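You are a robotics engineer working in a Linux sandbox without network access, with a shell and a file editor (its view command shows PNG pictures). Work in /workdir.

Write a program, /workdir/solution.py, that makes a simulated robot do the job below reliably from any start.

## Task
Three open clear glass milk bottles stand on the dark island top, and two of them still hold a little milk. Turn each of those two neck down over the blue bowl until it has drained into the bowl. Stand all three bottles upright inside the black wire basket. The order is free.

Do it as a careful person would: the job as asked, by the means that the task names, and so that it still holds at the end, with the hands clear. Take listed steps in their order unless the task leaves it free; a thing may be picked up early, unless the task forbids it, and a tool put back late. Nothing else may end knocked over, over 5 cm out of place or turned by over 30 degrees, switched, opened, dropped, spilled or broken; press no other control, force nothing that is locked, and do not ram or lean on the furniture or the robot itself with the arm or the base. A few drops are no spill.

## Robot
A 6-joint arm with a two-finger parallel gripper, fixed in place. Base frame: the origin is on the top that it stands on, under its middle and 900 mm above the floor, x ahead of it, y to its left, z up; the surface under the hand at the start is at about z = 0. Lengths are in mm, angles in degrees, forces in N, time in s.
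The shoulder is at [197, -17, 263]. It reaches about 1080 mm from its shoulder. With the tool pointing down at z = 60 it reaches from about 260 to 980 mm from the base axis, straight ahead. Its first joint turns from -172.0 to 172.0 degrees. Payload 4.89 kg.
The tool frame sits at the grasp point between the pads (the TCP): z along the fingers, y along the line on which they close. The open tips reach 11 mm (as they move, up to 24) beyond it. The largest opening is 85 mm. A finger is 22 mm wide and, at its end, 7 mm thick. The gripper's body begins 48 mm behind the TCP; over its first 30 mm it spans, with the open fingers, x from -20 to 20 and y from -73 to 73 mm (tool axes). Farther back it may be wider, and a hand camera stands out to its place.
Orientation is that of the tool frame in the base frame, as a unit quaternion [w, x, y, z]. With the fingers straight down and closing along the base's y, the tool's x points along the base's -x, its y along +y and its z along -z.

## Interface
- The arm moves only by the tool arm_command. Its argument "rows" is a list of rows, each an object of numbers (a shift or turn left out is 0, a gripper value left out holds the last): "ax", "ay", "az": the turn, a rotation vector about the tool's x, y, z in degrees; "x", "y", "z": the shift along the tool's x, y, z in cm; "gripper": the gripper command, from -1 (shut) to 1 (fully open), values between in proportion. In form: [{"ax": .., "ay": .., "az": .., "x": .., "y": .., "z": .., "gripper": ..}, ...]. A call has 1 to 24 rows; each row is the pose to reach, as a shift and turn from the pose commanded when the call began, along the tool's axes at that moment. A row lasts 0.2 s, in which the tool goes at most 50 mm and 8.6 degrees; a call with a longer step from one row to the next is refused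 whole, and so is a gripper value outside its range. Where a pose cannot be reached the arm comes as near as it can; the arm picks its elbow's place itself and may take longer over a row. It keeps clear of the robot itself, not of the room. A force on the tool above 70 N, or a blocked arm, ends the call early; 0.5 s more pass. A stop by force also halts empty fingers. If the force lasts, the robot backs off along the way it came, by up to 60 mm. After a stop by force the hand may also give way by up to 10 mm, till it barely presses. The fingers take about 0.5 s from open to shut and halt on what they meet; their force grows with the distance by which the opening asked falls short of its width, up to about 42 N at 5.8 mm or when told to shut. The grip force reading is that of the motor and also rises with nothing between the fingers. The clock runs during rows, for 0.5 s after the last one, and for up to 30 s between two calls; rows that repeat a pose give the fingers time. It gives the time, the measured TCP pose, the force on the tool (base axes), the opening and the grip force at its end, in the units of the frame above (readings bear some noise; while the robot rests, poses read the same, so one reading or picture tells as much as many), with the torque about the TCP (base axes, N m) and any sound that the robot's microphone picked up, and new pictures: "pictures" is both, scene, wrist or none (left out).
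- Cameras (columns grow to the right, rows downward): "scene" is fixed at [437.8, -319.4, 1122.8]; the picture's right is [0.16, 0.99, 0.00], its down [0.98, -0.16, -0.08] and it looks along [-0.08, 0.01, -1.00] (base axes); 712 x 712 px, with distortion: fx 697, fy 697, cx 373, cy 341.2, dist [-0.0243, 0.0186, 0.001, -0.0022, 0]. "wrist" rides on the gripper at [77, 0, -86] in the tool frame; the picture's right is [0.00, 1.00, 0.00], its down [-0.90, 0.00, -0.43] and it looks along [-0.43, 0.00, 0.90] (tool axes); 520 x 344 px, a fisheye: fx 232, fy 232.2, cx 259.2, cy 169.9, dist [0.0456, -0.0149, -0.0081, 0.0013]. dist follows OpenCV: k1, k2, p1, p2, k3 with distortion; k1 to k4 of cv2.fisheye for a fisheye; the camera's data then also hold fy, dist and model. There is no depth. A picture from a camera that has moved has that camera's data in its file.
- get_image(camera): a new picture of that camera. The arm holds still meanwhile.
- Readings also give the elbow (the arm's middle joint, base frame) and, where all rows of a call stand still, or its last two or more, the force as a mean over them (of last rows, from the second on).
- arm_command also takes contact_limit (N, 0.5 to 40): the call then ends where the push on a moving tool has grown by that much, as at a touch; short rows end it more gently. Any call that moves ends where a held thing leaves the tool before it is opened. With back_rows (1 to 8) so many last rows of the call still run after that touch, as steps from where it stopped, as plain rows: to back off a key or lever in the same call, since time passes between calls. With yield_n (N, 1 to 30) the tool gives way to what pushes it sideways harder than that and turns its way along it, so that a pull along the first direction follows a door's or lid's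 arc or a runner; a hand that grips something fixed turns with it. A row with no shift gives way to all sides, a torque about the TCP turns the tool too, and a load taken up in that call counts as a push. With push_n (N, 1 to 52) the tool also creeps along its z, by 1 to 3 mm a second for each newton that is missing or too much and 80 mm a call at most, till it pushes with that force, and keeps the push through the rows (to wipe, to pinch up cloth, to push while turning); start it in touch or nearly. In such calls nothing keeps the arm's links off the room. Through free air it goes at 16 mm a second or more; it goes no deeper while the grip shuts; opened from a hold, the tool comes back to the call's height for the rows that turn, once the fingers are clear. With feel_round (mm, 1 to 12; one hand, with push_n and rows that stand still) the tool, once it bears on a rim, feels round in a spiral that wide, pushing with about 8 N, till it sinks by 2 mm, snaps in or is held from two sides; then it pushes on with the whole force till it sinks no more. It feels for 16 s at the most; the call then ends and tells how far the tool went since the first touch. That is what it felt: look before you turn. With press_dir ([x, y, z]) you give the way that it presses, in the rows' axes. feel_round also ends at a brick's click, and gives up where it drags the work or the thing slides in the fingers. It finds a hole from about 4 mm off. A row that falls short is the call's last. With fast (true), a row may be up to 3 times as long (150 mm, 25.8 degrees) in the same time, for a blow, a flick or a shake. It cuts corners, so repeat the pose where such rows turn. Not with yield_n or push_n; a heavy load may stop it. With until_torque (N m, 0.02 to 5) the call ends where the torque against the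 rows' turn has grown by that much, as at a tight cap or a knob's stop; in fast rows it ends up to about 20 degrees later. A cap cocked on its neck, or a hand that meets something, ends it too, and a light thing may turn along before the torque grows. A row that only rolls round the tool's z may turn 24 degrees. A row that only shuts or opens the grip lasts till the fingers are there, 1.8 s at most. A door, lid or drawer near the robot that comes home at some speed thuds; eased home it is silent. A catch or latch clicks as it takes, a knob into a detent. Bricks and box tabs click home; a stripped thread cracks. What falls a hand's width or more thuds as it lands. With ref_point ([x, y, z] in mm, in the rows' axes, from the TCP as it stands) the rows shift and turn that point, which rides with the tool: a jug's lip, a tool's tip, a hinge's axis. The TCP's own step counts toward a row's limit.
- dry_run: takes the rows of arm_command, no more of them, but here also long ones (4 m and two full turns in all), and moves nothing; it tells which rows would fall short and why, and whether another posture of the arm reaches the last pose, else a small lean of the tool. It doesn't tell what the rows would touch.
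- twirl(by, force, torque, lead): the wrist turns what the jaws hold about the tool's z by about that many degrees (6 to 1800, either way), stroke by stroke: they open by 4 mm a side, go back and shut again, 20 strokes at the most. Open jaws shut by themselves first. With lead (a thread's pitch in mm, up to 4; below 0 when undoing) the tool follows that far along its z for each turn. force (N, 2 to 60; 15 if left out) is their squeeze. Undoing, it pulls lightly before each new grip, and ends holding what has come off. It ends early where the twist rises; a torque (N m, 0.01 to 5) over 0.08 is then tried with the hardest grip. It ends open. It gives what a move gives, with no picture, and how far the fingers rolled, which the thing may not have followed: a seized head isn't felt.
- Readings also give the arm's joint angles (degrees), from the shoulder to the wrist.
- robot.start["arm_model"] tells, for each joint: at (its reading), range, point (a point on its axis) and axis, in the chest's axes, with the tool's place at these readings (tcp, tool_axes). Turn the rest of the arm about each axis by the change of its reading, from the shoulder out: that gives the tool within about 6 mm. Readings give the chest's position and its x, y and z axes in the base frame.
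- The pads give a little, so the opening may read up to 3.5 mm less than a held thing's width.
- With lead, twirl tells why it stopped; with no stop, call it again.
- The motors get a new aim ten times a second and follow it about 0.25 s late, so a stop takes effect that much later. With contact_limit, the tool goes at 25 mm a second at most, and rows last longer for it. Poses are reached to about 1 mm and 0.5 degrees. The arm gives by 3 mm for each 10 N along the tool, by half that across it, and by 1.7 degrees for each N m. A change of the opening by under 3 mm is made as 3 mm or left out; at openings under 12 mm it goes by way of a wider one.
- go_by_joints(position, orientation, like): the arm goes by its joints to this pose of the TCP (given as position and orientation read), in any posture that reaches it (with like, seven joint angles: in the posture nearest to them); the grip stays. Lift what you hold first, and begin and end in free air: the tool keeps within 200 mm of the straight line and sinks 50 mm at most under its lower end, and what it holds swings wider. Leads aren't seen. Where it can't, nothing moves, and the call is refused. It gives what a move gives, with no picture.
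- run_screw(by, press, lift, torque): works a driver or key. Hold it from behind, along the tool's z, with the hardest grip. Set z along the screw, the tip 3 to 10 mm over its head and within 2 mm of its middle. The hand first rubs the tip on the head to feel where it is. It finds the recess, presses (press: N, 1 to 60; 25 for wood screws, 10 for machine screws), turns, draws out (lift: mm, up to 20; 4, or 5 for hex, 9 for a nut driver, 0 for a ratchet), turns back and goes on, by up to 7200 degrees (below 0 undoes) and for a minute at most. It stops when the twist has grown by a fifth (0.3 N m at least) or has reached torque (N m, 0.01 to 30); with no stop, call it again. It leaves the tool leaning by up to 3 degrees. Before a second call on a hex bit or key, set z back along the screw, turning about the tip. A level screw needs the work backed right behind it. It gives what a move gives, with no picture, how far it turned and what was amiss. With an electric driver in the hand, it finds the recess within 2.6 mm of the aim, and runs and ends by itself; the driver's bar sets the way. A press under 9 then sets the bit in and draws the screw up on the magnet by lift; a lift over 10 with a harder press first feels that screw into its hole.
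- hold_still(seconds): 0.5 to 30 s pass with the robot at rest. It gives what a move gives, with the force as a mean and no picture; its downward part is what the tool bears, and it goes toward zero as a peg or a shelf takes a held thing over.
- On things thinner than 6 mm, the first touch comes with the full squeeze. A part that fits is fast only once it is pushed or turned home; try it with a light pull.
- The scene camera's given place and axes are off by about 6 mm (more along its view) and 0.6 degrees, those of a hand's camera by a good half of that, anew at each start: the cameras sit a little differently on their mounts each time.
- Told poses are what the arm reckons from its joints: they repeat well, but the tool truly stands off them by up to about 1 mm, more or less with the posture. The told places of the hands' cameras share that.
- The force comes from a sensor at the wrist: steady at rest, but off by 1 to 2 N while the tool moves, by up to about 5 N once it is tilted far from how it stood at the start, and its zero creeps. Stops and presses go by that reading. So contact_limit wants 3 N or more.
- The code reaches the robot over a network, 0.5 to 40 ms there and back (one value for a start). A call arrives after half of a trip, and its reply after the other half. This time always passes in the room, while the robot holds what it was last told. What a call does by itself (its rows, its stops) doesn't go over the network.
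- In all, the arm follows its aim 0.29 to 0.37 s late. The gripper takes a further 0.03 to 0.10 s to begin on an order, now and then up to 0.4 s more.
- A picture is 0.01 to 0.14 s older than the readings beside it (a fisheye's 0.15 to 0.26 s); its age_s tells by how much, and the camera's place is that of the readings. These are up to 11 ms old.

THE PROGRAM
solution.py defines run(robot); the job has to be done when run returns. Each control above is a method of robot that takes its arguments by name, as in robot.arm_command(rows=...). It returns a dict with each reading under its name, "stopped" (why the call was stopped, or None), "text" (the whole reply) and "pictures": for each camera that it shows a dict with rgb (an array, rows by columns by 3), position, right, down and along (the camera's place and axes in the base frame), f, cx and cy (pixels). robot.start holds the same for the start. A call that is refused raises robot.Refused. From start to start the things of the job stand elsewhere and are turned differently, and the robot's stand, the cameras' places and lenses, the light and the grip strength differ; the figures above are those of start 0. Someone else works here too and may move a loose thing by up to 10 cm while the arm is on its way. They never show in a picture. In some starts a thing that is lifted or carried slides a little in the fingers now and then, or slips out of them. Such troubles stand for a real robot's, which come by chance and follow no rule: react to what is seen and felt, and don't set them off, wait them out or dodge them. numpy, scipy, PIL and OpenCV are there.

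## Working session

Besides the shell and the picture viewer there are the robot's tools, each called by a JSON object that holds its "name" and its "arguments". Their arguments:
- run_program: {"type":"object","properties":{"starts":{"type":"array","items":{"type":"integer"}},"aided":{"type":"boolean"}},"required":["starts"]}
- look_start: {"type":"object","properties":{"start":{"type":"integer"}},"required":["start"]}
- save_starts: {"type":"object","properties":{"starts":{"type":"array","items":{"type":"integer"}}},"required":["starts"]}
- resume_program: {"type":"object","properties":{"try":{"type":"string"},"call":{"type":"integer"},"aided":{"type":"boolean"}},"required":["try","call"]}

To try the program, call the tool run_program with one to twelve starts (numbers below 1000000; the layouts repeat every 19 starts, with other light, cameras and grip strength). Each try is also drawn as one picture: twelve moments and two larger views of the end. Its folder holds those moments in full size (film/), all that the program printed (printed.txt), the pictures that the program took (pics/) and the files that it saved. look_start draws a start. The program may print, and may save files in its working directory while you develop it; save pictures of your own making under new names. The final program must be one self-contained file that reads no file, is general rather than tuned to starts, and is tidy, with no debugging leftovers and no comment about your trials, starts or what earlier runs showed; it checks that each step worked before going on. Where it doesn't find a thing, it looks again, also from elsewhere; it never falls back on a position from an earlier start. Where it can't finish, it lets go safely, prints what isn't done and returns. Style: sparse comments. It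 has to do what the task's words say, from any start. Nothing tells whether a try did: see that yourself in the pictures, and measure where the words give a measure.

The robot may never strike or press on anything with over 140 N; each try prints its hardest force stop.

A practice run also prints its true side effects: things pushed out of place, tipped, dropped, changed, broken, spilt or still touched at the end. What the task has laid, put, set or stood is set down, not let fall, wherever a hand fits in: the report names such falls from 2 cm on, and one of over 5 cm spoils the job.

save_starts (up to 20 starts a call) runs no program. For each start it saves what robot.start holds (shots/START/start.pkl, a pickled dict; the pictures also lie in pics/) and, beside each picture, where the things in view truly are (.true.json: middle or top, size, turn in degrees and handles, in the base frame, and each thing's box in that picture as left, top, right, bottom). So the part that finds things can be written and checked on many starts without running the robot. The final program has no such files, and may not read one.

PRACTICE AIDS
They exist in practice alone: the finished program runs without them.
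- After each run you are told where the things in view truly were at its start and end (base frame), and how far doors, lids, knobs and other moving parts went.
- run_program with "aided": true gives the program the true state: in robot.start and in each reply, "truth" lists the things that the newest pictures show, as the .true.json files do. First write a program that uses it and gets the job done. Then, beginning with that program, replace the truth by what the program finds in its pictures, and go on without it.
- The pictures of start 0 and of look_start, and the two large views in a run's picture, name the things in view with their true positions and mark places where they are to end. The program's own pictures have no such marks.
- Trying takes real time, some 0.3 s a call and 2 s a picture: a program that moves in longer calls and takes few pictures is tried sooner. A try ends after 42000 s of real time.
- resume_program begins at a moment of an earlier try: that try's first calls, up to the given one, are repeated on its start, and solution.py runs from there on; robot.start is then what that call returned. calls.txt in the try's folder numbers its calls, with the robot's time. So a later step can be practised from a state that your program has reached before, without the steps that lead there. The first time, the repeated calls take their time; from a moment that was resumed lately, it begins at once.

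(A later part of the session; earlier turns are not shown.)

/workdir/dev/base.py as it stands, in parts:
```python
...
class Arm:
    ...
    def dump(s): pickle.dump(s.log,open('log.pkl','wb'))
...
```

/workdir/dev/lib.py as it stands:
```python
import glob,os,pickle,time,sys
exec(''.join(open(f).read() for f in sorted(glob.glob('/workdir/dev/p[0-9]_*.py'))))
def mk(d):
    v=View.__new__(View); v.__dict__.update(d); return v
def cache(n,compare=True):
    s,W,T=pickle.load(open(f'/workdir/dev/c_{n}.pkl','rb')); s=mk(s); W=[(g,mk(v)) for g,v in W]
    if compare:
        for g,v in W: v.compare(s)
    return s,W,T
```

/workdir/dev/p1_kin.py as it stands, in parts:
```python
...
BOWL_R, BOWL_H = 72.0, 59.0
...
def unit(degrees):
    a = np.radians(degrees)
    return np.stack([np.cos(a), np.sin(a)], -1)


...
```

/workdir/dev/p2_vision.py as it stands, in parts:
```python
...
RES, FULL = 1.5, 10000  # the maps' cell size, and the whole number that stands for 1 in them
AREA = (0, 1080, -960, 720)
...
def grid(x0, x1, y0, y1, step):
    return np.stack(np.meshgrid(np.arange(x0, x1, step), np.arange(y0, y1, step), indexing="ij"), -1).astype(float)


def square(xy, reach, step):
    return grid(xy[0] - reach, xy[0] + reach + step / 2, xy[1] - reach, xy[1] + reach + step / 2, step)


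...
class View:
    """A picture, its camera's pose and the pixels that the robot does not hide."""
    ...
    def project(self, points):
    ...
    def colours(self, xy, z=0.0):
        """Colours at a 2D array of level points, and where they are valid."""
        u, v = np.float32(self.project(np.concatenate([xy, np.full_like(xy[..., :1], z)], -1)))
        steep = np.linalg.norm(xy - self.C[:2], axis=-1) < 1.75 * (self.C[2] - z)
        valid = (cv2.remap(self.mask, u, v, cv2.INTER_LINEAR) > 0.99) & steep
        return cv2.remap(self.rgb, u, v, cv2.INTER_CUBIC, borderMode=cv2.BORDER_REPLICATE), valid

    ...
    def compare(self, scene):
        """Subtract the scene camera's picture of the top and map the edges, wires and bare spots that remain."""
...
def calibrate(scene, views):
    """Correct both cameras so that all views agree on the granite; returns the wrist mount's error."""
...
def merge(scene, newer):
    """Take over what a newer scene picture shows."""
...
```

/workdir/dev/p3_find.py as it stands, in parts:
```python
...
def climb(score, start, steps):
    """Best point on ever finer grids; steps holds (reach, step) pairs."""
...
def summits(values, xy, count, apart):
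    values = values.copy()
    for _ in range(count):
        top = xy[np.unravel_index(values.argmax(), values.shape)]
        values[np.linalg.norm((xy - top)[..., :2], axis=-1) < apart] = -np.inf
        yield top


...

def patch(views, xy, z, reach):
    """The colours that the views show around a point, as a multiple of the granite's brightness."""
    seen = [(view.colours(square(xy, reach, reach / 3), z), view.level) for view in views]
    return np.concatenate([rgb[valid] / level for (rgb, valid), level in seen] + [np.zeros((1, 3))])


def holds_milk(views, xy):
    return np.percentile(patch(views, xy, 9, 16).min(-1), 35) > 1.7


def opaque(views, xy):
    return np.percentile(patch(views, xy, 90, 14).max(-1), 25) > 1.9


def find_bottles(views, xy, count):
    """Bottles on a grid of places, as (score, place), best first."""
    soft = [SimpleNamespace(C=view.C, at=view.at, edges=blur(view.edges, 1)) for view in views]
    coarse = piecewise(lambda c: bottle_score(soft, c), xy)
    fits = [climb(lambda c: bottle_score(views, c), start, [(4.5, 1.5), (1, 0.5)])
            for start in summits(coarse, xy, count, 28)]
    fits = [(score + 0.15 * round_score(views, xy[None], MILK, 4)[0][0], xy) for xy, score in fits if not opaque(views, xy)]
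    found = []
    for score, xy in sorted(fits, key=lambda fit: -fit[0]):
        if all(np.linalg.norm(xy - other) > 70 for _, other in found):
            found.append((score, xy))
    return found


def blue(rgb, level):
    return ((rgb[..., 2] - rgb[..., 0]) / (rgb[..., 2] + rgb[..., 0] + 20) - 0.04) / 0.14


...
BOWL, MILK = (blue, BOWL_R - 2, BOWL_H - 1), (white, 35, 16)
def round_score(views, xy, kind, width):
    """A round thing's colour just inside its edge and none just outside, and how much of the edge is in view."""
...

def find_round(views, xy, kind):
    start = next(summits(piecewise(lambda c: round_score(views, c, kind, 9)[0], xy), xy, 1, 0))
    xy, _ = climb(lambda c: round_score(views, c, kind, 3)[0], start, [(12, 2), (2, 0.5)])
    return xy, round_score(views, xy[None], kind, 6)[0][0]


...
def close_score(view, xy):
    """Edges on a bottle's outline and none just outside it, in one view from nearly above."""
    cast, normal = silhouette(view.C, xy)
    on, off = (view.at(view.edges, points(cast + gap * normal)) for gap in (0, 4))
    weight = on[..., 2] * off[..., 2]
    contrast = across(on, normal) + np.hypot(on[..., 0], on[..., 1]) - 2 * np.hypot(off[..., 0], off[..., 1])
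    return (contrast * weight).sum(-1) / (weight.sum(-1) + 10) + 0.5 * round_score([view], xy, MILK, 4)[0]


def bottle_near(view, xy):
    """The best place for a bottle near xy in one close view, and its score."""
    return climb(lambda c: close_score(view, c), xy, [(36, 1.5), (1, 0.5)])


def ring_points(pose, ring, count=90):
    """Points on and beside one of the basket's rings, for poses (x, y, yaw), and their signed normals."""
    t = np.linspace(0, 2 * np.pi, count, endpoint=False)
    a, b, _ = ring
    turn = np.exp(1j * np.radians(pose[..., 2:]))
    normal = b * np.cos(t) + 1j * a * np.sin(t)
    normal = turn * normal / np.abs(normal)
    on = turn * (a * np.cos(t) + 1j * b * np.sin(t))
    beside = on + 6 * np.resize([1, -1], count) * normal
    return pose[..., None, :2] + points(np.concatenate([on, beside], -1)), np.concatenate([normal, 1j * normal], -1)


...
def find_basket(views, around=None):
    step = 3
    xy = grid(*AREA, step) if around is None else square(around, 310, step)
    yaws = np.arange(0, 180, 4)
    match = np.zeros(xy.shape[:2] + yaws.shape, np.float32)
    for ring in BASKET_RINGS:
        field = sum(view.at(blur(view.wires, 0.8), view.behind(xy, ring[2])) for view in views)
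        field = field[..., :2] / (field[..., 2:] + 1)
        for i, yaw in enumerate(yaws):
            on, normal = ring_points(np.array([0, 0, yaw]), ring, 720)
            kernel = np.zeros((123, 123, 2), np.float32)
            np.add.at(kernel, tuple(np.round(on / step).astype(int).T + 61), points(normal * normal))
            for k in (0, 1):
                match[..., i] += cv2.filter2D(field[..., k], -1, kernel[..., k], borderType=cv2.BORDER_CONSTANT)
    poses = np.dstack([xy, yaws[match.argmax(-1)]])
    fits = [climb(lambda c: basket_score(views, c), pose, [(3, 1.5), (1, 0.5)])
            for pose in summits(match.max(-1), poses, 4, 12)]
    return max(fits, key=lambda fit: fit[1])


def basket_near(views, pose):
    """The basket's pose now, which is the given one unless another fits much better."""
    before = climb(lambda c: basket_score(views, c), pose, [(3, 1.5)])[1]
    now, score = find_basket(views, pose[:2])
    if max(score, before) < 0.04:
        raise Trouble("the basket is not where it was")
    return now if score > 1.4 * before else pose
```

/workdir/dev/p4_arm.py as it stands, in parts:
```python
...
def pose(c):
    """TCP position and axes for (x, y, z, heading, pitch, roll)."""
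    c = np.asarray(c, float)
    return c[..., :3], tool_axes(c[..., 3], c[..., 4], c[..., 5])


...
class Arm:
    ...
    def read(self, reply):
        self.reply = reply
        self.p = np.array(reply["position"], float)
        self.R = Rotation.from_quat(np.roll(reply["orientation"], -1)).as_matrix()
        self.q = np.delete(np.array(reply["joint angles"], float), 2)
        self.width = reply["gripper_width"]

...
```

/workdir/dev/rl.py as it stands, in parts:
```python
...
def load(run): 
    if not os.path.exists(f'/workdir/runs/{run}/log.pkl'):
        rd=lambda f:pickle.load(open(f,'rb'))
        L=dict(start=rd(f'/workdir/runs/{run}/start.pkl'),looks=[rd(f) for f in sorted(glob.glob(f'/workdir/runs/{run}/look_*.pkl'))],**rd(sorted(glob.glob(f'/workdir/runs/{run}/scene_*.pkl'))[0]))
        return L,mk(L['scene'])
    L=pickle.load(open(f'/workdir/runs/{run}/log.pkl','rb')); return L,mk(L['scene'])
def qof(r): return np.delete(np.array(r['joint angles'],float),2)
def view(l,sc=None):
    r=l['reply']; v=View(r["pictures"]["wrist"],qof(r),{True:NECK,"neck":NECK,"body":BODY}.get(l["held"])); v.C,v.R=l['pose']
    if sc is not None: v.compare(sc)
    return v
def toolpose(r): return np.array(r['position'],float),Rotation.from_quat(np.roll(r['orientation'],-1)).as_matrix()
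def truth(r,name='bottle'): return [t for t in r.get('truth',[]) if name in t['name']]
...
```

```bash
cd /workdir/dev; cat > mkclose.py <<'E'
from rl import *
out=[]
for run in sys.argv[2:]:
    L,sc=load(run); ref=None
    for i,l in enumerate(L['looks']):
        if l['tag'] in('pick','grasp','bottle_stays') and 'scene' not in l['reply']['pictures'] and not l['held']:
            r=l['reply']; p,R=toolpose(r); ts=truth(r)
            if ts:
                t=min(ts,key=lambda t:np.linalg.norm(np.array(t['centre'][:2])-p[:2]))
                b=min(l['room']['bottles'],key=lambda b:np.linalg.norm(b[0]-t['centre'][:2]))
                sc.rgb,sc.mask=np.float32(ref[0]),np.float32(ref[1])
                v=view(l); v.compare(sc)
                # crop the maps
                c=((t['centre'][:2]-v.origin)/RES).astype(int); lo=np.maximum(c-200,0); hi=c+200
                v.edges=v.edges[lo[0]:hi[0],lo[1]:hi[1]].copy(); v.origin=v.origin+lo*RES; v.wires=v.bare=None
                v.rgb=np.uint8(v.rgb); v.mask=np.uint8(v.mask)
                out.append(dict(id=f'{run[:3]}.{run[9:]}:{i}',tag=l['tag'],v=v.__dict__,true=np.array(t['centre']),held=None,milk=bool(b[1]),known=b[0],p=p,R=R,body=R[2,2]>-.7))
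        if l.get('ref'): ref=l['ref']
pickle.dump(out,open(sys.argv[1],'wb')); print(len(out))
E
cat >> rl.py <<'E'
def closes(*files):
    D=sum((pickle.load(open(f,'rb')) for f in files),[])
    for d in D:
        v=d['v']=mk(d['v']); v.rgb=np.float32(v.rgb); v.mask=np.float32(v.mask)
    return D
E
python mkclose.py close2.pkl $(cd ../runs; ls -d 016_*) 015_start{2,4,5,6,8,10}
cat > t25.py <<'E'
from rl import *
D=closes('close2.pkl')
ims=[]
for i in sys.argv[1:]:
    d=[d for d in D if d['id']==i][0]; v=d['v']
    im=np.uint8(np.clip(v.rgb,0,255)); t=d['true']
    u0,v0=v.project(np.r_[t[:2],40.]); k=4
    M=np.array([[k,0,200-k*u0],[0,k,200-k*v0]]); im=cv2.warpAffine(im,M,(400,400),flags=cv2.INTER_CUBIC)
    for z,r,c in ((16,35,(255,0,0)),):
        u,w=v.project(np.c_[t[:2]+r*unit(np.arange(0,360,30)),np.full(12,z)])
        for a,b in zip(u,w): cv2.circle(im,(int(k*a+M[0,2]),int(k*b+M[1,2])),1,c,-1)
    cv2.putText(im,f"{i} lvl {v.level:.0f} disc {round_score([v],t[None,:2],MILK,4)[0][0]:.2f}",(5,20),0,.6,(255,255,0),1)
    ims.append(im)
while len(ims)%4: ims.append(ims[0]*0)
cv2.imwrite('a.png',np.vstack([np.hstack(ims[i:i+4]) for i in range(0,len(ims),4)])[...,::-1])
E
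python t25.py 016.0:19 016.0:34 016.7:27 016.9:17 016.3:17 016.10:17 016.11:17 016.5:27 016.0:20 016.7:18 016.9:18 016.10:18
```

```text
125
```

View /workdir/dev/a.png

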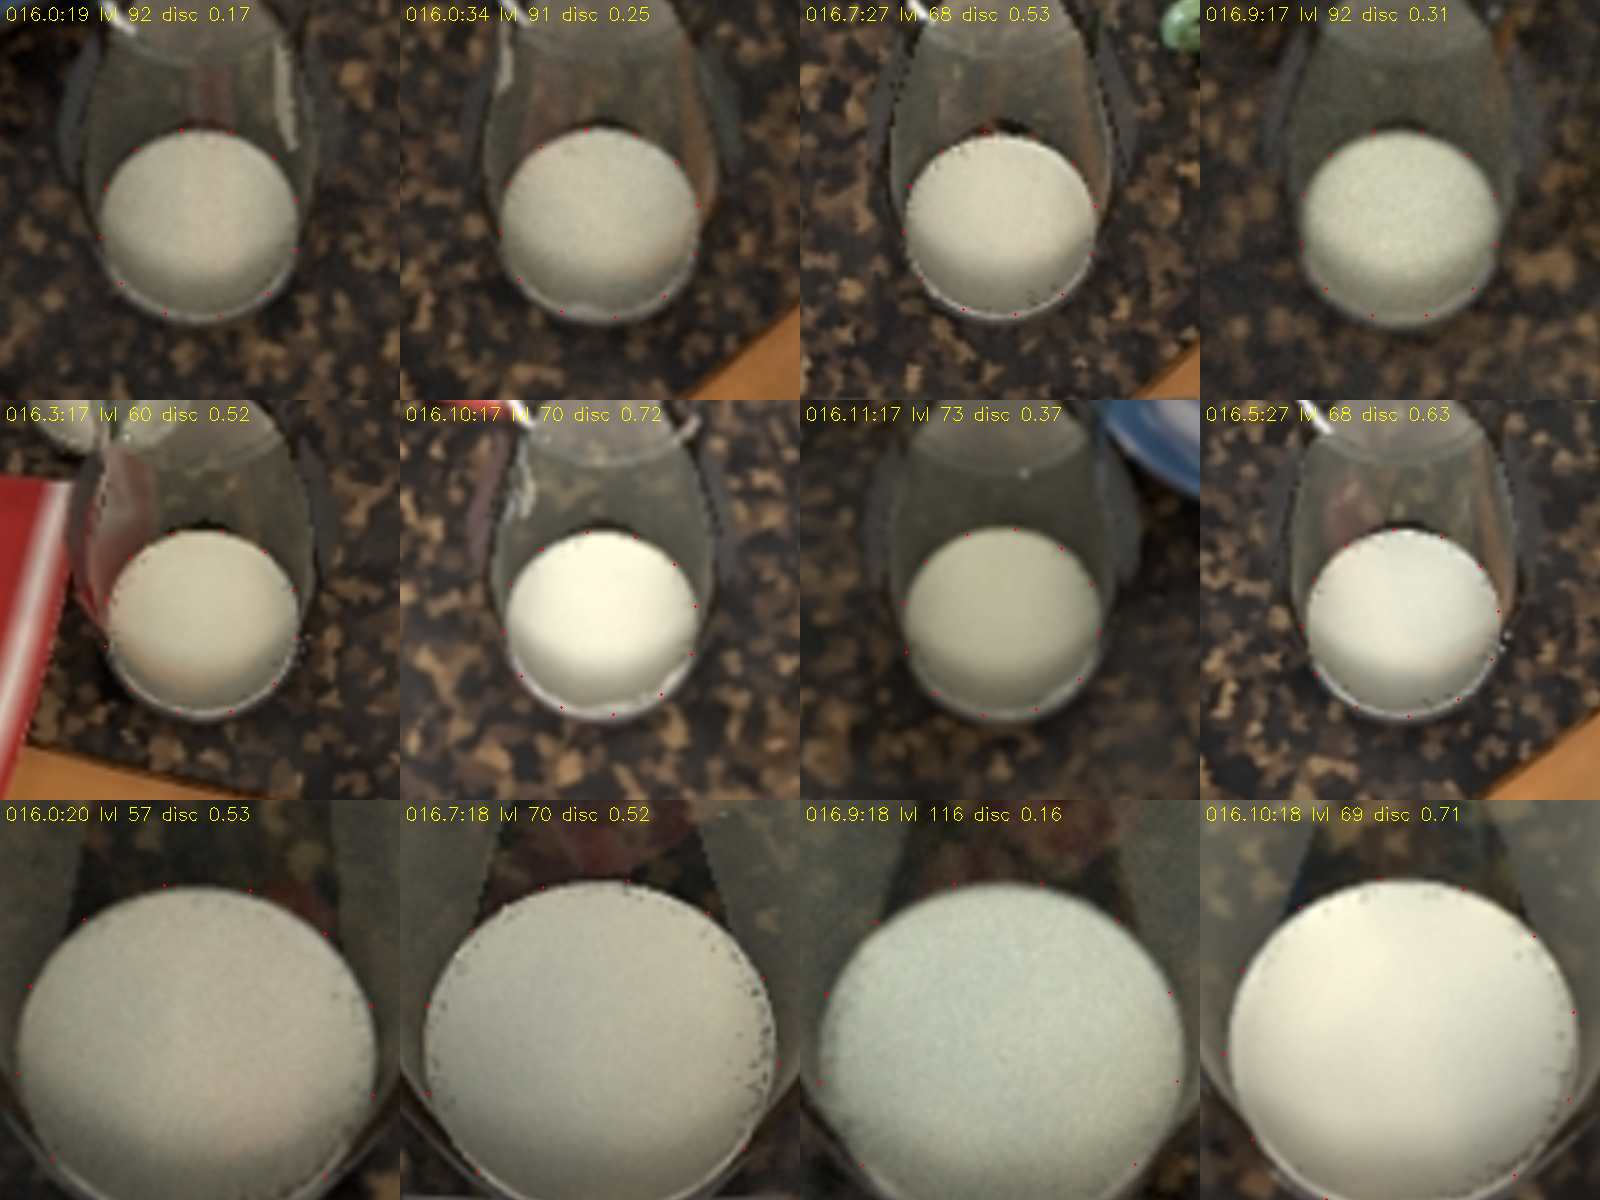

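```bash
cd /workdir/dev; cat > t29.py <<'E'
from rl import *
D=closes('close2.pkl')
ims=[np.uint8([d for d in D if d['id']==i][0]['v'].rgb) for i in sys.argv[1:]]
while len(ims)%3: ims.append(ims[0]*0)
cv2.imwrite('a.png',np.vstack([np.hstack(ims[i:i+3]) for i in range(0,len(ims),3)])[...,::-1])
for d in D:
    v=d['v']; t=d['true'][:2]
    rgb,ok=v.colours(square(t,130,3)); loc=rgb[ok].max(-1)
    c,ok=v.colours(square(t,16,4),9); 
    if d['tag']!='grasp' or d['milk']: print(d['id'],d['tag'][:5],d['milk'],'level %.0f local50 %.0f local30 %.0f'%(v.level,np.median(loc),np.percentile(loc,30)),'inside %.0f'%np.percentile(c[ok].min(-1),35))
E
python t29.py 016.0:19 016.0:34 016.9:17 016.9:18 016.11:17 016.3:17 | grep 016
```

```text
016.0:12 bottl False level 48 local50 42 local30 34 inside 30
016.0:14 bottl False level 57 local50 52 local30 43 inside 36
016.0:19 bottl True level 92 local50 55 local30 43 inside 143
016.0:20 grasp True level 57 local50 53 local30 42 inside 138
016.0:24 bottl False level 61 local50 57 local30 45 inside 36
016.0:25 bottl False level 55 local50 52 local30 40 inside 34
016.0:29 bottl False level 60 local50 56 local30 45 inside 36
016.0:34 bottl True level 91 local50 63 local30 50 inside 152
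016.0:35 grasp True level 62 local50 67 local30 54 inside 137
016.0:39 bottl False level 61 local50 59 local30 48 inside 37
016.1:12 bottl False level 57 local50 54 local30 46 inside 42
016.1:17 bottl True level 65 local50 49 local30 39 inside 151
016.1:18 grasp True level 67 local50 65 local30 49 inside 148
016.1:34 bottl False level 66 local50 52 local30 43 inside 46
016.1:39 bottl True level 61 local50 63 local30 49 inside 169
016.1:40 grasp True level 67 local50 74 local30 61 inside 157
016.1:44 bottl False level 61 local50 67 local30 53 inside 43
016.10:12 bottl False level 73 local50 74 local30 62 inside 60
016.10:17 bottl True level 70 local50 85 local30 68 inside 209
016.10:18 grasp True level 69 local50 96 local30 75 inside 191
016.10:22 bottl False level 79 local50 77 local30 64 inside 57
016.10:27 bottl True level 87 local50 88 local30 70 inside 214
016.10:28 grasp True level 94 local50 100 local30 86 inside 210
016.10:32 bottl False level 77 local50 82 local30 66 inside 63
016.11:12 bottl False level 60 local50 57 local30 48 inside 42
016.11:17 bottl True level 73 local50 56 local30 44 inside 143
016.11:18 grasp True level 70 local50 75 local30 64 inside 141
016.11:22 bottl False level 69 local50 60 local30 49 inside 43
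016.11:27 bottl True level 75 local50 86 local30 67 inside 192
016.11:28 grasp True level 78 local50 84 local30 72 inside 163
016.11:32 bottl False level 68 local50 80 local30 61 inside 46
016.3:12 bottl False level 59 local50 67 local30 48 inside 36
016.3:17 bottl True level 60 local50 79 local30 58 inside 156
016.3:18 grasp True level 66 local50 83 local30 68 inside 146
016.3:22 bottl False level 71 local50 93 local30 67 inside 55
016.3:27 bottl True level 69 local50 61 local30 48 inside 156
016.3:28 grasp True level 58 local50 69 local30 59 inside 145
016.3:32 bottl False level 70 local50 65 local30 51 inside 41
016.5:12 bottl False level 67 local50 66 local30 54 inside 52
016.5:17 bottl True level 67 local50 71 local30 56 inside 200
016.5:18 grasp True level 71 local50 79 local30 61 inside 165
016.5:22 bottl False level 74 local50 69 local30 57 inside 50
016.5:27 bottl True level 68 local50 75 local30 59 inside 198
016.5:28 grasp True level 78 local50 88 local30 71 inside 187
016.5:32 bottl False level 65 local50 73 local30 57 inside 50
016.7:12 bottl False level 53 local50 55 local30 44 inside 40
016.7:17 bottl True level 72 local50 59 local30 47 inside 166
016.7:18 grasp True level 70 local50 67 local30 51 inside 145
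016.7:22 bottl False level 61 local50 55 local30 46 inside 43
016.7:27 bottl True level 68 local50 69 local30 54 inside 170
016.7:28 grasp True level 67 local50 69 local30 55 inside 151
016.7:32 bottl False level 63 local50 65 local30 53 inside 48
016.9:12 bottl False level 69 local50 83 local30 63 inside 50
016.9:17 bottl True level 92 local50 62 local30 51 inside 171
016.9:18 grasp True level 116 local50 72 local30 57 inside 165
016.9:22 bottl False level 74 local50 71 local30 58 inside 50
016.9:27 bottl True level 70 local50 92 local30 70 inside 206
016.9:28 grasp True level 73 local50 75 local30 62 inside 169
016.9:32 bottl False level 74 local50 79 local30 63 inside 50
```

View /workdir/dev/a.png

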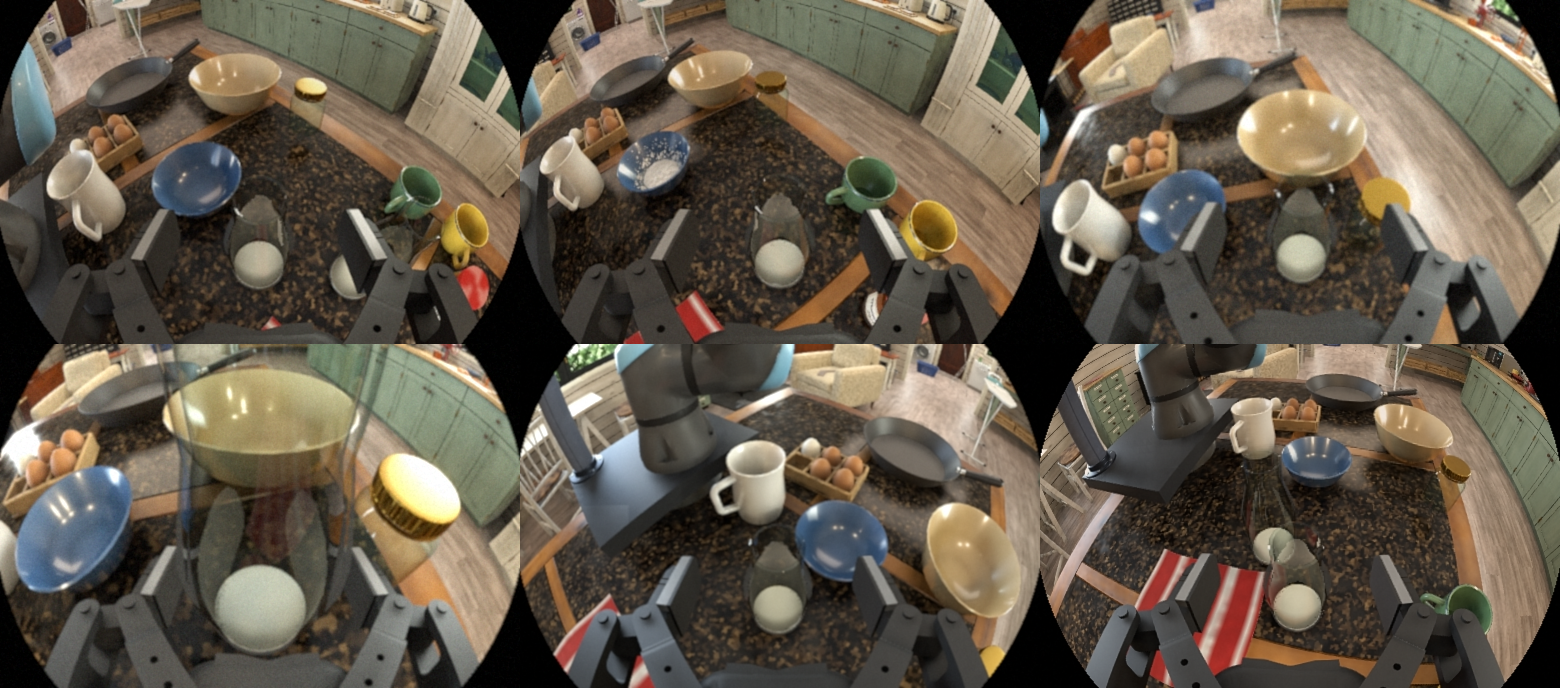

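```bash
cd /workdir/dev; python - <<'E'
s=open('p3_find.py').read()
a=s.index('def patch('); b=s.index('def find_bottles')
s=s[:a]+'''def patch(views, xy, z, reach):
    """The colours that the views show around a point, as a multiple of the brightness of the granite nearby."""
    seen = [np.zeros((1, 3))]
    for view in views:
        (rgb, valid), (top, top_valid) = view.colours(square(xy, reach, reach / 3), z), view.colours(square(xy, 130, 6))
        if top_valid.any():
            seen.append(rgb[valid] / (np.percentile(top[top_valid].max(-1), 30) + 1))
    return np.concatenate(seen)


def holds_milk(views, xy):
    return np.percentile(patch(views, xy, 9, 16).min(-1), 35) > 1.7


def opaque(views, xy):
    return np.percentile(patch(views, xy, 90, 14).max(-1), 25) > 2.3


'''+s[b:]
a=s.index('def blue('); b=s.index('def find_round')
s=s[:a]+'''def bluer(a, b):
    a, b = (np.clip(((c[..., 2] - c[..., 0]) / (c[..., 2] + c[..., 0] + 20) - 0.04) / 0.14, 0, 1) for c in (a, b))
    return a - b


def whiter(a, b):
    return np.clip(np.log2((np.abs(a).min(-1) + 10) / (np.abs(b).min(-1) + 10)), -1, 1)


BOWL, MILK = (bluer, BOWL_R - 2, BOWL_H - 1), (whiter, 35, 16)


def round_score(views, xy, kind, width):
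    """A round thing's colour just inside its edge and none just outside, and how much of the edge is in view."""
    contrast, radius, z = kind
    ring = unit(np.arange(0, 360, 7.5))
    total = count = 0
    for view in views:
        (a, a_valid), (b, b_valid) = (view.colours(xy[:, None] + (radius + d) * ring, z) for d in (-width, width))
        total, count = total + (contrast(a, b) * (a_valid & b_valid)).sum(-1), count + (a_valid & b_valid).sum(-1)
    return total / (count + 12), count / len(ring)


'''+s[b:]
open('p3_find.py','w').write(s)
E
cat > t30.py <<'E'
from rl import *
D=closes('close2.pkl')
for d in D:
    v=d['v']; t=d['true'][:2]
    if not d['milk']: continue
    out=[]
    for w in (2,3):
        xy,s=climb(lambda c:round_score([v],c,MILK,w)[0],t,[(36,1.5),(1,.5)]); e=xy-t
        h=d['R'][:2,1]; out.append('w%d lat %+.1f along %+.1f s %.2f'%(w,e@h,e@[h[1],-h[0]],s))
    xy,s=bottle_near(v,t); e=xy-t
    print(d['id'],d['tag'][:5],d['body'],*out,'| both %+.1f %+.1f %.2f'%(e@h,e@[h[1],-h[0]],s),'milk %.1f'%np.percentile(patch([v],t,9,16).min(-1),35))
print('empty milk max',max(np.percentile(patch([d['v']],d['true'][:2],9,16).min(-1),35) for d in D if not d['milk']))
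print('empty disc max',np.sort([climb(lambda c:round_score([d['v']],c,MILK,2)[0],d['true'][:2],[(36,1.5)])[1] for d in D if not d['milk']])[-10:]*100)
E
python t30.py
```

```text
016.0:19 bottl True w2 lat -0.1 along +2.1 s 0.78 w3 lat -0.5 along +2.4 s 0.80 | both -0.2 +3.5 0.72 milk 3.2
016.0:20 grasp True w2 lat -0.2 along +2.1 s 0.78 w3 lat -0.5 along +2.4 s 0.79 | both -0.5 +2.4 0.70 milk 3.2
016.0:34 bottl True w2 lat -0.6 along +1.7 s 0.79 w3 lat -0.5 along +1.0 s 0.80 | both +0.4 -0.3 0.70 milk 3.0
016.0:35 grasp True w2 lat +0.2 along +1.1 s 0.74 w3 lat +1.3 along -1.6 s 0.75 | both +2.4 -1.9 0.80 milk 2.4
016.1:17 bottl True w2 lat +0.3 along +0.6 s 0.77 w3 lat +0.4 along +1.8 s 0.80 | both +0.5 +2.9 0.92 milk 3.8
016.1:18 grasp True w2 lat +0.1 along +1.1 s 0.74 w3 lat +0.0 along +2.7 s 0.75 | both +0.1 +1.1 0.72 milk 2.9
016.1:39 bottl True w2 lat +0.0 along +0.0 s 0.76 w3 lat +0.1 along +1.4 s 0.78 | both +0.6 -0.8 0.67 milk 3.3
016.1:40 grasp True w2 lat +0.8 along +0.6 s 0.73 w3 lat -0.3 along +1.1 s 0.73 | both +2.5 -3.8 0.55 milk 2.5
016.10:17 bottl True w2 lat +0.4 along +1.8 s 0.79 w3 lat -0.3 along +2.0 s 0.80 | both +0.4 +4.5 0.74 milk 3.0
016.10:18 grasp True w2 lat +0.4 along +1.8 s 0.73 w3 lat +1.9 along +1.9 s 0.75 | both +7.7 +23.2 0.81 milk 2.5
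016.10:27 bottl True w2 lat +0.4 along +0.3 s 0.78 w3 lat +0.4 along +1.4 s 0.79 | both +0.6 +3.9 0.67 milk 3.0
016.10:28 grasp True w2 lat +0.2 along +0.7 s 0.77 w3 lat +0.8 along +1.6 s 0.76 | both +0.2 -0.4 0.98 milk 2.4
016.11:17 bottl True w2 lat +0.5 along +1.0 s 0.78 w3 lat +0.8 along +1.3 s 0.80 | both +0.7 +3.1 1.08 milk 3.2
016.11:18 grasp True w2 lat +1.1 along +0.2 s 0.71 w3 lat +1.3 along -0.9 s 0.71 | both +1.1 +0.2 0.81 milk 2.2
016.11:27 bottl True w2 lat +0.4 along +0.4 s 0.77 w3 lat +1.1 along +1.1 s 0.79 | both +1.1 -1.1 0.71 milk 2.8
016.11:28 grasp True w2 lat +1.4 along -1.4 s 0.70 w3 lat +2.1 along -0.7 s 0.74 | both +0.0 +0.0 1.03 milk 2.2
016.3:17 bottl True w2 lat +0.7 along +1.7 s 0.80 w3 lat +0.9 along +2.8 s 0.80 | both +0.6 +4.2 0.66 milk 2.6
016.3:18 grasp True w2 lat +1.7 along +1.4 s 0.73 w3 lat +1.9 along -1.6 s 0.74 | both -16.4 +31.6 0.51 milk 2.1
016.3:27 bottl True w2 lat +0.7 along +0.9 s 0.78 w3 lat +0.0 along +1.1 s 0.79 | both +0.2 -0.5 0.76 milk 3.2
016.3:28 grasp True w2 lat +1.6 along +0.2 s 0.73 w3 lat +3.1 along +0.4 s 0.74 | both +3.6 +1.7 0.75 milk 2.4
016.5:17 bottl True w2 lat -0.4 along +1.5 s 0.78 w3 lat +0.2 along +3.5 s 0.80 | both +0.1 +1.5 0.84 milk 3.5
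016.5:18 grasp True w2 lat +0.5 along +1.0 s 0.74 w3 lat -0.5 along +0.5 s 0.75 | both +0.5 -0.5 0.71 milk 2.6
016.5:27 bottl True w2 lat +1.1 along +1.6 s 0.79 w3 lat +1.3 along +2.8 s 0.80 | both +0.6 +0.8 0.63 milk 3.2
016.5:28 grasp True w2 lat +0.8 along +1.2 s 0.74 w3 lat +2.5 along -1.7 s 0.76 | both -0.5 -3.3 0.62 milk 2.6
016.7:17 bottl True w2 lat -0.6 along +1.3 s 0.78 w3 lat -0.6 along +2.9 s 0.79 | both -0.7 +4.0 0.77 milk 3.5
016.7:18 grasp True w2 lat -0.6 along +1.3 s 0.72 w3 lat -1.4 along +2.1 s 0.72 | both -11.9 +9.7 0.74 milk 2.8
016.7:27 bottl True w2 lat +0.2 along +1.8 s 0.80 w3 lat -1.0 along +2.7 s 0.80 | both -0.1 +0.7 0.58 milk 3.1
016.7:28 grasp True w2 lat +0.2 along +1.8 s 0.77 w3 lat -0.3 along +2.8 s 0.74 | both +12.4 +10.6 0.85 milk 2.7
016.9:17 bottl True w2 lat -0.4 along +2.2 s 0.78 w3 lat -0.4 along +2.2 s 0.80 | both +0.2 +4.6 0.70 milk 3.3
016.9:18 grasp True w2 lat +0.7 along +2.4 s 0.75 w3 lat +1.5 along +1.7 s 0.77 | both -11.4 +9.4 0.82 milk 2.8
016.9:27 bottl True w2 lat -0.7 along +1.7 s 0.73 w3 lat -0.1 along +2.1 s 0.78 | both -0.2 -1.0 0.57 milk 2.9
016.9:28 grasp True w2 lat +0.3 along +1.5 s 0.72 w3 lat +1.4 along +1.8 s 0.74 | both +0.2 +1.0 0.91 milk 2.7
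015.2:21 pick True w2 lat -0.3 along +0.4 s 0.76 w3 lat +0.6 along +1.0 s 0.80 | both +0.0 +3.6 1.03 milk 3.3
015.2:33 pick True w2 lat -0.2 along +1.4 s 0.79 w3 lat -1.1 along +3.4 s 0.79 | both -0.1 +0.7 0.79 milk 2.9
015.4:21 pick True w2 lat -0.5 along +0.8 s 0.76 w3 lat -0.4 along +1.5 s 0.78 | both -0.4 +1.5 1.02 milk 3.3
015.4:31 pick False w2 lat +0.0 along -1.4 s 0.75 w3 lat +0.1 along -2.1 s 0.80 | both +0.1 -2.8 0.69 milk 3.1
015.4:35 pick True w2 lat +0.4 along +0.5 s 0.75 w3 lat -0.1 along +1.5 s 0.77 | both +0.8 +2.6 1.35 milk 3.7
015.5:21 pick True w2 lat +1.0 along +0.6 s 0.78 w3 lat +0.5 along +2.6 s 0.79 | both +1.2 +1.0 0.87 milk 3.4
015.5:31 pick True w2 lat +0.6 along +1.4 s 0.80 w3 lat +1.0 along +1.8 s 0.80 | both +1.4 -0.6 0.71 milk 3.2
015.6:25 pick True w2 lat +0.7 along +2.5 s 0.79 w3 lat +0.3 along +3.5 s 0.80 | both +0.5 +6.0 0.81 milk 3.0
015.6:27 pick True w2 lat +0.7 along +2.5 s 0.79 w3 lat +1.2 along +3.4 s 0.80 | both +1.3 +4.4 0.66 milk 3.0
015.6:37 pick True w2 lat +0.7 along +0.1 s 0.79 w3 lat +1.2 along +1.0 s 0.80 | both +1.0 +0.6 0.81 milk 2.7
015.8:22 pick True w2 lat +0.6 along +0.4 s 0.80 w3 lat +0.8 along +1.9 s 0.80 | both +0.9 -0.7 0.75 milk 3.7
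015.8:24 pick True w2 lat +0.7 along +0.9 s 0.79 w3 lat +0.8 along +1.9 s 0.80 | both +0.4 -0.6 0.83 milk 3.8
015.8:26 pick True w2 lat +0.5 along -0.1 s 0.79 w3 lat -0.3 along +1.6 s 0.80 | both +0.0 +0.0 0.91 milk 3.7
015.8:28 pick True w2 lat +0.7 along +0.9 s 0.80 w3 lat +0.4 along +2.5 s 0.80 | both +0.2 +1.0 0.86 milk 3.8
015.8:38 pick True w2 lat +0.6 along +0.8 s 0.78 w3 lat -0.4 along +2.1 s 0.79 | both +1.0 +0.5 0.99 milk 3.3
015.8:40 pick True w2 lat +1.0 along +0.5 s 0.79 w3 lat +2.2 along +1.5 s 0.79 | both +0.7 +1.9 0.90 milk 3.3
015.10:21 pick True w2 lat +0.1 along +1.1 s 0.79 w3 lat +0.5 along +1.3 s 0.80 | both +0.3 +4.5 0.74 milk 3.0
015.10:31 pick True w2 lat +0.0 along +0.0 s 0.78 w3 lat -0.1 along +2.2 s 0.78 | both +0.9 +3.4 0.66 milk 3.0
empty milk max 1.0398100733757019
empty disc max [23.2 23.3 23.8 24.1 24.3 24.4 25.5 25.5 26.8 27.1]
```

```bash
cd /workdir/dev; python - <<'E'
s=open('p3_find.py').read()
s=s.replace(" / (weight.sum(-1) + 10) + 0.5 * round_score([view], xy, MILK, 4)[0]\n"," / (weight.sum(-1) + 10)\n")
a=s.index('def bottle_near'); b=s.index('def ring_points')
s=s[:a]+'''def bottle_near(view, xy):
    """The best place for a bottle near xy in one close view, its score, and whether milk shows there."""
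    steps = [(36, 1.5), (1, 0.5)]
    found, score = climb(lambda c: round_score([view], c, MILK, 2)[0], xy, steps)
    if score > 0.5:
        return found, score, True
    return *climb(lambda c: close_score(view, c), xy, steps), False


'''+s[b:]
s=s.replace("0.15 * round_score(views, xy[None], MILK, 4)","0.15 * round_score(views, xy[None], MILK, 3)")
s=s.replace('''    return max(fits, key=lambda fit: fit[1])
''','''    return sorted(fits, key=lambda fit: -fit[1])
''').replace('summits(match.max(-1), poses, 4, 12)','summits(match.max(-1), poses, 6, 12)').replace("now, score = find_basket(views, pose[:2])","now, score = find_basket(views, pose[:2])[0]")
open('p3_find.py','w').write(s)
E
cat prep.py; cat >> rl.py <<'E'
def surveyed(name):
    """scene, views, true bottles, bowl, basket"""
    if name.isdigit():
        s,W,T=cache(int(name),False); V=[v for g,v in W if g=='survey']; ts=list(T['all'].values())
    else:
        L,s=load(name); ls=[l for l in L['looks'] if l['tag'] in('survey','look_over')]
        k=max(i for i,l in enumerate(L['looks']) if i<30 and l in ls[:12]) if 0 else None
        ls=ls[-12:] if name.startswith('015') else ls[:12]
        V=[View(l['reply']['pictures']['wrist'],qof(l['reply'])) for l in ls]
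        s=View(L['start']['pictures']['scene'],qof(L['start']))
        for l in ls:
            if 'scene' in l['reply']['pictures']: merge(s,View(l['reply']['pictures']['scene'],qof(l['reply'])))
        calibrate(s,V); ts=[t for l in ls+[dict(reply=L['start'])] for t in l['reply'].get('truth',[])]
    for v in V: v.compare(s)
    get=lambda k:np.unique([list(t['centre'][:2])+[t.get('yaw',0)] for t in ts if k in t['name'] and 'centre' in t],axis=0)
    return s,V,get('bottle'),get('soup'),get('basket')
E
cat > t31.py <<'E'
from rl import *
for name in sys.argv[1:]:
    s,V,B,bowl,bk=surveyed(name)
    found=find_bottles(V,grid(*AREA,4),14)
    mk_=lambda xy:np.percentile(patch(V,xy,9,16).min(-1),35)
    op=lambda xy:np.percentile(patch(V,xy,90,14).max(-1),25)
    err=lambda xy:np.linalg.norm(B[:,:2]-xy,axis=1).min() if len(B) else -1
    F=find_basket(V); other=[f[1] for f in F if np.linalg.norm(f[0][:2]-F[0][0][:2])>20]
    print(name,' '.join('%.2f/e%.0f/m%.1f/o%.1f'%(sc,err(xy),mk_(xy),op(xy)) for sc,xy in found[:5]),'| basket %.3f %.3f'%(F[0][1],max(other,default=0)),'e',(F[0][0]-bk[0])[:2] if len(bk) else None,flush=True)
E
(python t31.py 19 20 21 22 23 24 25 26 27 28 29 30 31 32 33 34 35 > o1.txt 2>&1 &  python t31.py 36 37 $(cd ../runs; ls -d 016_*) 015_start{2,4,5,6,8,10} > o2.txt 2>&1; wait); cat o1.txt o2.txt
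```

```text
import glob,os,pickle,time,sys
exec(open('p1_kin.py').read()+open('p2_vision.py').read())
def load(d):
    L=pickle.load(open(d+'/log.pkl','rb'))
    Q=lambda l:np.delete(l['joint angles'],2)
    S=[View(l['pictures']['scene'],Q(l)) for l in L if 'scene' in l['pictures']]
    scene=S[0]
    for s in S[1:]: merge(scene,s)
    W=[(l['tag'],View(l['pictures']['wrist'],Q(l))) for l in L[1:]]
    return scene,W,L
if __name__=='__main__':
  for d in sorted(glob.glob('../runs/00[78]*')):
    scene,W,L=load(d); t=time.time()
    m=calibrate(scene,[v for tg,v in W if tg=='survey']); t=time.time()-t
    for tg,v in W:
        if tg!='survey': register(scene,v,m)
    T=[t for l in L for t in l['truth']]
    truth=dict(bottles=np.array([t['centre'][:2] for t in L[0]['truth'] if 'bottle' in t['name']]),bowl=np.array([t['centre'][:2] for t in T if t['name']=='soup bowl'][0]),basket=np.array([t['top'][:2]+[t['yaw']] for t in T if t['name']=='wire basket' and 'top' in t][0]),
      all={(t['name'],tuple(np.round(np.array(t['centre'])/10))):t for t in T if 'centre' in t})
    pickle.dump((scene.__dict__,[(g,v.__dict__) for g,v in W],truth),open('c_'+d[-2:]+'.pkl','wb'))
    print(d[-2:],m.round(1),round(t,1),len(truth['bottles']),end=' | ')
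19 0.30/e2/m3.0/o1.0 0.27/e2/m3.1/o1.0 0.20/e0/m0.8/o1.0 0.10/e392/m0.6/o1.0 0.09/e192/m0.7/o0.8 | basket 0.127 0.040 e [2. 0.]
20 0.36/e1/m3.2/o1.1 0.31/e0/m3.7/o1.1 0.20/e0/m0.9/o0.9 0.14/e178/m0.8/o1.1 0.11/e142/m0.8/o2.2 | basket 0.115 0.051 e [-0.5 -1. ]
21 0.36/e1/m3.2/o0.9 0.32/e0/m3.3/o1.0 0.20/e1/m0.8/o1.0 0.11/e191/m0.5/o1.0 0.11/e417/m0.8/o1.5 | basket 0.148 0.051 e [ 0. -1.]
22 0.39/e0/m3.3/o1.0 0.38/e0/m3.2/o1.0 0.33/e1/m0.8/o0.9 0.15/e296/m2.7/o2.2 0.12/e387/m0.7/o1.3 | basket 0.167 0.054 e [0. 0.]
23 0.30/e1/m2.8/o0.9 0.29/e2/m3.2/o1.2 0.20/e2/m0.8/o0.9 0.11/e353/m1.1/o1.0 0.10/e348/m0.6/o1.3 | basket 0.115 0.052 e [ 1.  -0.5]
24 0.35/e2/m3.7/o1.0 0.33/e0/m3.8/o1.0 0.24/e0/m0.9/o1.0 0.11/e341/m0.6/o1.1 0.11/e159/m0.7/o2.2 | basket 0.142 0.048 e [ 0.5 -1. ]
25 0.31/e0/m3.1/o1.0 0.30/e2/m3.1/o0.9 0.19/e1/m0.8/o0.9 0.14/e563/m3.2/o1.0 0.13/e575/m0.9/o2.2 | basket 0.120 0.073 e [1. 0.]
26 0.33/e0/m3.3/o1.0 0.33/e0/m3.3/o1.0 0.26/e2/m0.8/o0.9 0.13/e277/m2.3/o2.2 0.13/e578/m3.2/o0.9 | basket 0.141 0.045 e [-0.5 -1. ]
27 0.34/e1/m3.4/o1.0 0.33/e0/m3.3/o1.1 0.23/e0/m0.9/o0.9 0.13/e415/m1.0/o1.4 0.11/e343/m0.7/o1.4 | basket 0.132 0.094 e [0.5 0. ]
28 0.34/e0/m3.3/o1.0 0.32/e2/m3.0/o0.9 0.26/e1/m0.8/o0.8 0.15/e243/m0.7/o0.8 0.12/e342/m0.5/o1.1 | basket 0.104 0.054 e [ 3. -1.]
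29 0.39/e1/m3.0/o1.0 0.32/e2/m3.1/o1.1 0.22/e2/m0.8/o1.0 0.14/e311/m2.3/o2.2 0.13/e167/m0.9/o1.0 | basket 0.137 0.097 e [-1.  -1.5]
30 0.37/e1/m3.6/o0.8 0.35/e1/m3.5/o0.7 0.23/e1/m0.9/o0.7 0.16/e505/m3.5/o0.7 0.11/e432/m1.0/o1.5 | basket 0.141 0.036 e [0. 0.]
31 0.34/e2/m3.1/o1.0 0.34/e1/m3.1/o1.0 0.29/e1/m0.8/o0.9 0.15/e301/m2.6/o2.2 0.11/e163/m0.5/o1.8 | basket 0.133 0.053 e [ 0. -1.]
32 0.31/e1/m3.1/o1.0 0.29/e0/m3.2/o1.1 0.20/e1/m0.8/o0.9 0.12/e472/m0.7/o0.9 0.11/e256/m2.3/o2.1 | basket 0.107 0.039 e [ 1.  -0.5]
33 0.36/e0/m3.0/o0.9 0.35/e1/m0.9/o1.7 0.29/e1/m3.1/o0.9 0.15/e150/m0.8/o1.0 0.14/e677/m3.1/o1.0 | basket 0.143 0.063 e [0. 0.]
34 0.36/e0/m3.3/o1.0 0.35/e1/m3.0/o0.9 0.26/e1/m0.7/o0.9 0.11/e260/m0.8/o1.2 0.11/e186/m2.8/o2.1 | basket 0.148 0.050 e [-0.5  0. ]
35 0.33/e1/m3.4/o1.0 0.33/e0/m3.1/o1.0 0.31/e0/m0.7/o1.7 0.12/e465/m0.9/o1.2 0.11/e298/m0.7/o0.9 | basket 0.096 0.093 e [0.5 0.5]
36 0.29/e1/m3.3/o1.0 0.26/e2/m3.3/o1.0 0.22/e1/m0.8/o0.9 0.10/e329/m0.8/o1.6 0.09/e258/m1.6/o1.5 | basket 0.096 0.055 e [ 0.5 -1.5]
37 0.37/e0/m3.4/o1.0 0.35/e0/m3.3/o1.1 0.28/e0/m0.9/o0.9 0.19/e492/m0.9/o2.0 0.13/e538/m0.8/o0.5 | basket 0.120 0.102 e [-1.5 -0.5]
016_start0 0.32/e0/m3.0/o1.0 0.32/e1/m3.0/o1.0 0.24/e1/m0.7/o0.9 0.13/e282/m2.4/o2.1 0.10/e562/m2.9/o0.6 | basket 0.132 0.069 e [0. 0.]
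016_start1 0.38/e0/m3.2/o1.0 0.31/e1/m3.6/o0.9 0.23/e1/m0.9/o0.9 0.18/e522/m3.8/o0.7 0.17/e594/m0.7/o1.0 | basket 0.115 0.058 e [0. 0.]
016_start10 0.42/e0/m3.0/o1.0 0.36/e1/m3.0/o1.1 0.21/e1/m0.8/o1.0 0.14/e413/m1.0/o1.0 0.12/e531/m2.8/o0.8 | basket 0.154 0.044 e [ 0.5 -0.5]
016_start11 0.34/e1/m3.0/o0.9 0.30/e1/m0.8/o0.9 0.27/e2/m2.9/o1.0 0.11/e324/m0.8/o0.9 0.11/e225/m0.6/o1.6 | basket 0.132 0.047 e [ 0.  -0.5]
016_start3 0.36/e1/m2.9/o0.9 0.35/e0/m3.0/o1.0 0.32/e0/m0.7/o0.9 0.15/e283/m2.4/o2.1 0.12/e210/m0.5/o1.0 | basket 0.157 0.056 e [0.5 0. ]
016_start5 0.38/e1/m3.3/o1.0 0.35/e1/m3.2/o1.0 0.25/e0/m0.8/o1.0 0.12/e191/m0.7/o0.6 0.12/e342/m0.6/o1.2 | basket 0.155 0.059 e [ 0.5 -1. ]
016_start7 0.36/e1/m3.4/o1.0 0.32/e1/m3.3/o0.9 0.25/e1/m0.8/o0.9 0.15/e579/m3.3/o0.7 0.11/e382/m0.8/o0.8 | basket 0.127 0.057 e [-0.5 -0.5]
016_start9 0.30/e1/m3.0/o1.1 0.26/e1/m2.8/o0.8 0.18/e2/m0.7/o0.9 0.13/e550/m2.7/o0.9 0.10/e192/m0.6/o0.9 | basket 0.075 0.033 e [-1.5 -1.5]
015_start2 0.14/e0/m0.7/o1.1 0.13/e2/m0.8/o1.0 0.12/e284/m0.4/o1.1 0.12/e213/m0.8/o0.9 0.11/e404/m0.8/o0.8 | basket 0.124 0.041 e [ 0.  -0.5]
015_start4 0.31/e0/m2.7/o0.9 0.29/e2/m3.1/o1.0 0.22/e1/m0.8/o0.9 0.15/e342/m2.7/o2.2 0.13/e401/m0.6/o0.7 | basket 0.120 0.058 e [-0.5  0. ]
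015_start5 0.18/e2/m0.8/o1.0 0.11/e402/m0.9/o1.1 0.11/e347/m0.8/o0.9 0.11/e289/m0.9/o2.0 0.10/e307/m0.6/o1.2 | basket 0.131 0.045 e [ 1. -1.]
015_start6 0.31/e2/m2.8/o1.0 0.31/e2/m2.7/o1.0 0.25/e0/m0.8/o0.9 0.11/e260/m0.7/o1.1 0.10/e593/m0.6/o1.2 | basket 0.124 0.093 e [ 1.5 -0.5]
015_start8 0.34/e1/m3.4/o0.9 0.34/e0/m3.3/o0.9 0.21/e0/m1.0/o0.9 0.11/e396/m1.3/o1.0 0.11/e203/m0.9/o1.0 | basket 0.144 0.058 e [ 1.  -0.5]
015_start10 0.37/e1/m3.0/o1.0 0.29/e2/m3.0/o1.0 0.21/e0/m0.9/o0.9 0.12/e210/m0.7/o1.0 0.11/e298/m0.6/o0.8 | basket 0.160 0.051 e [0. 0.]
```

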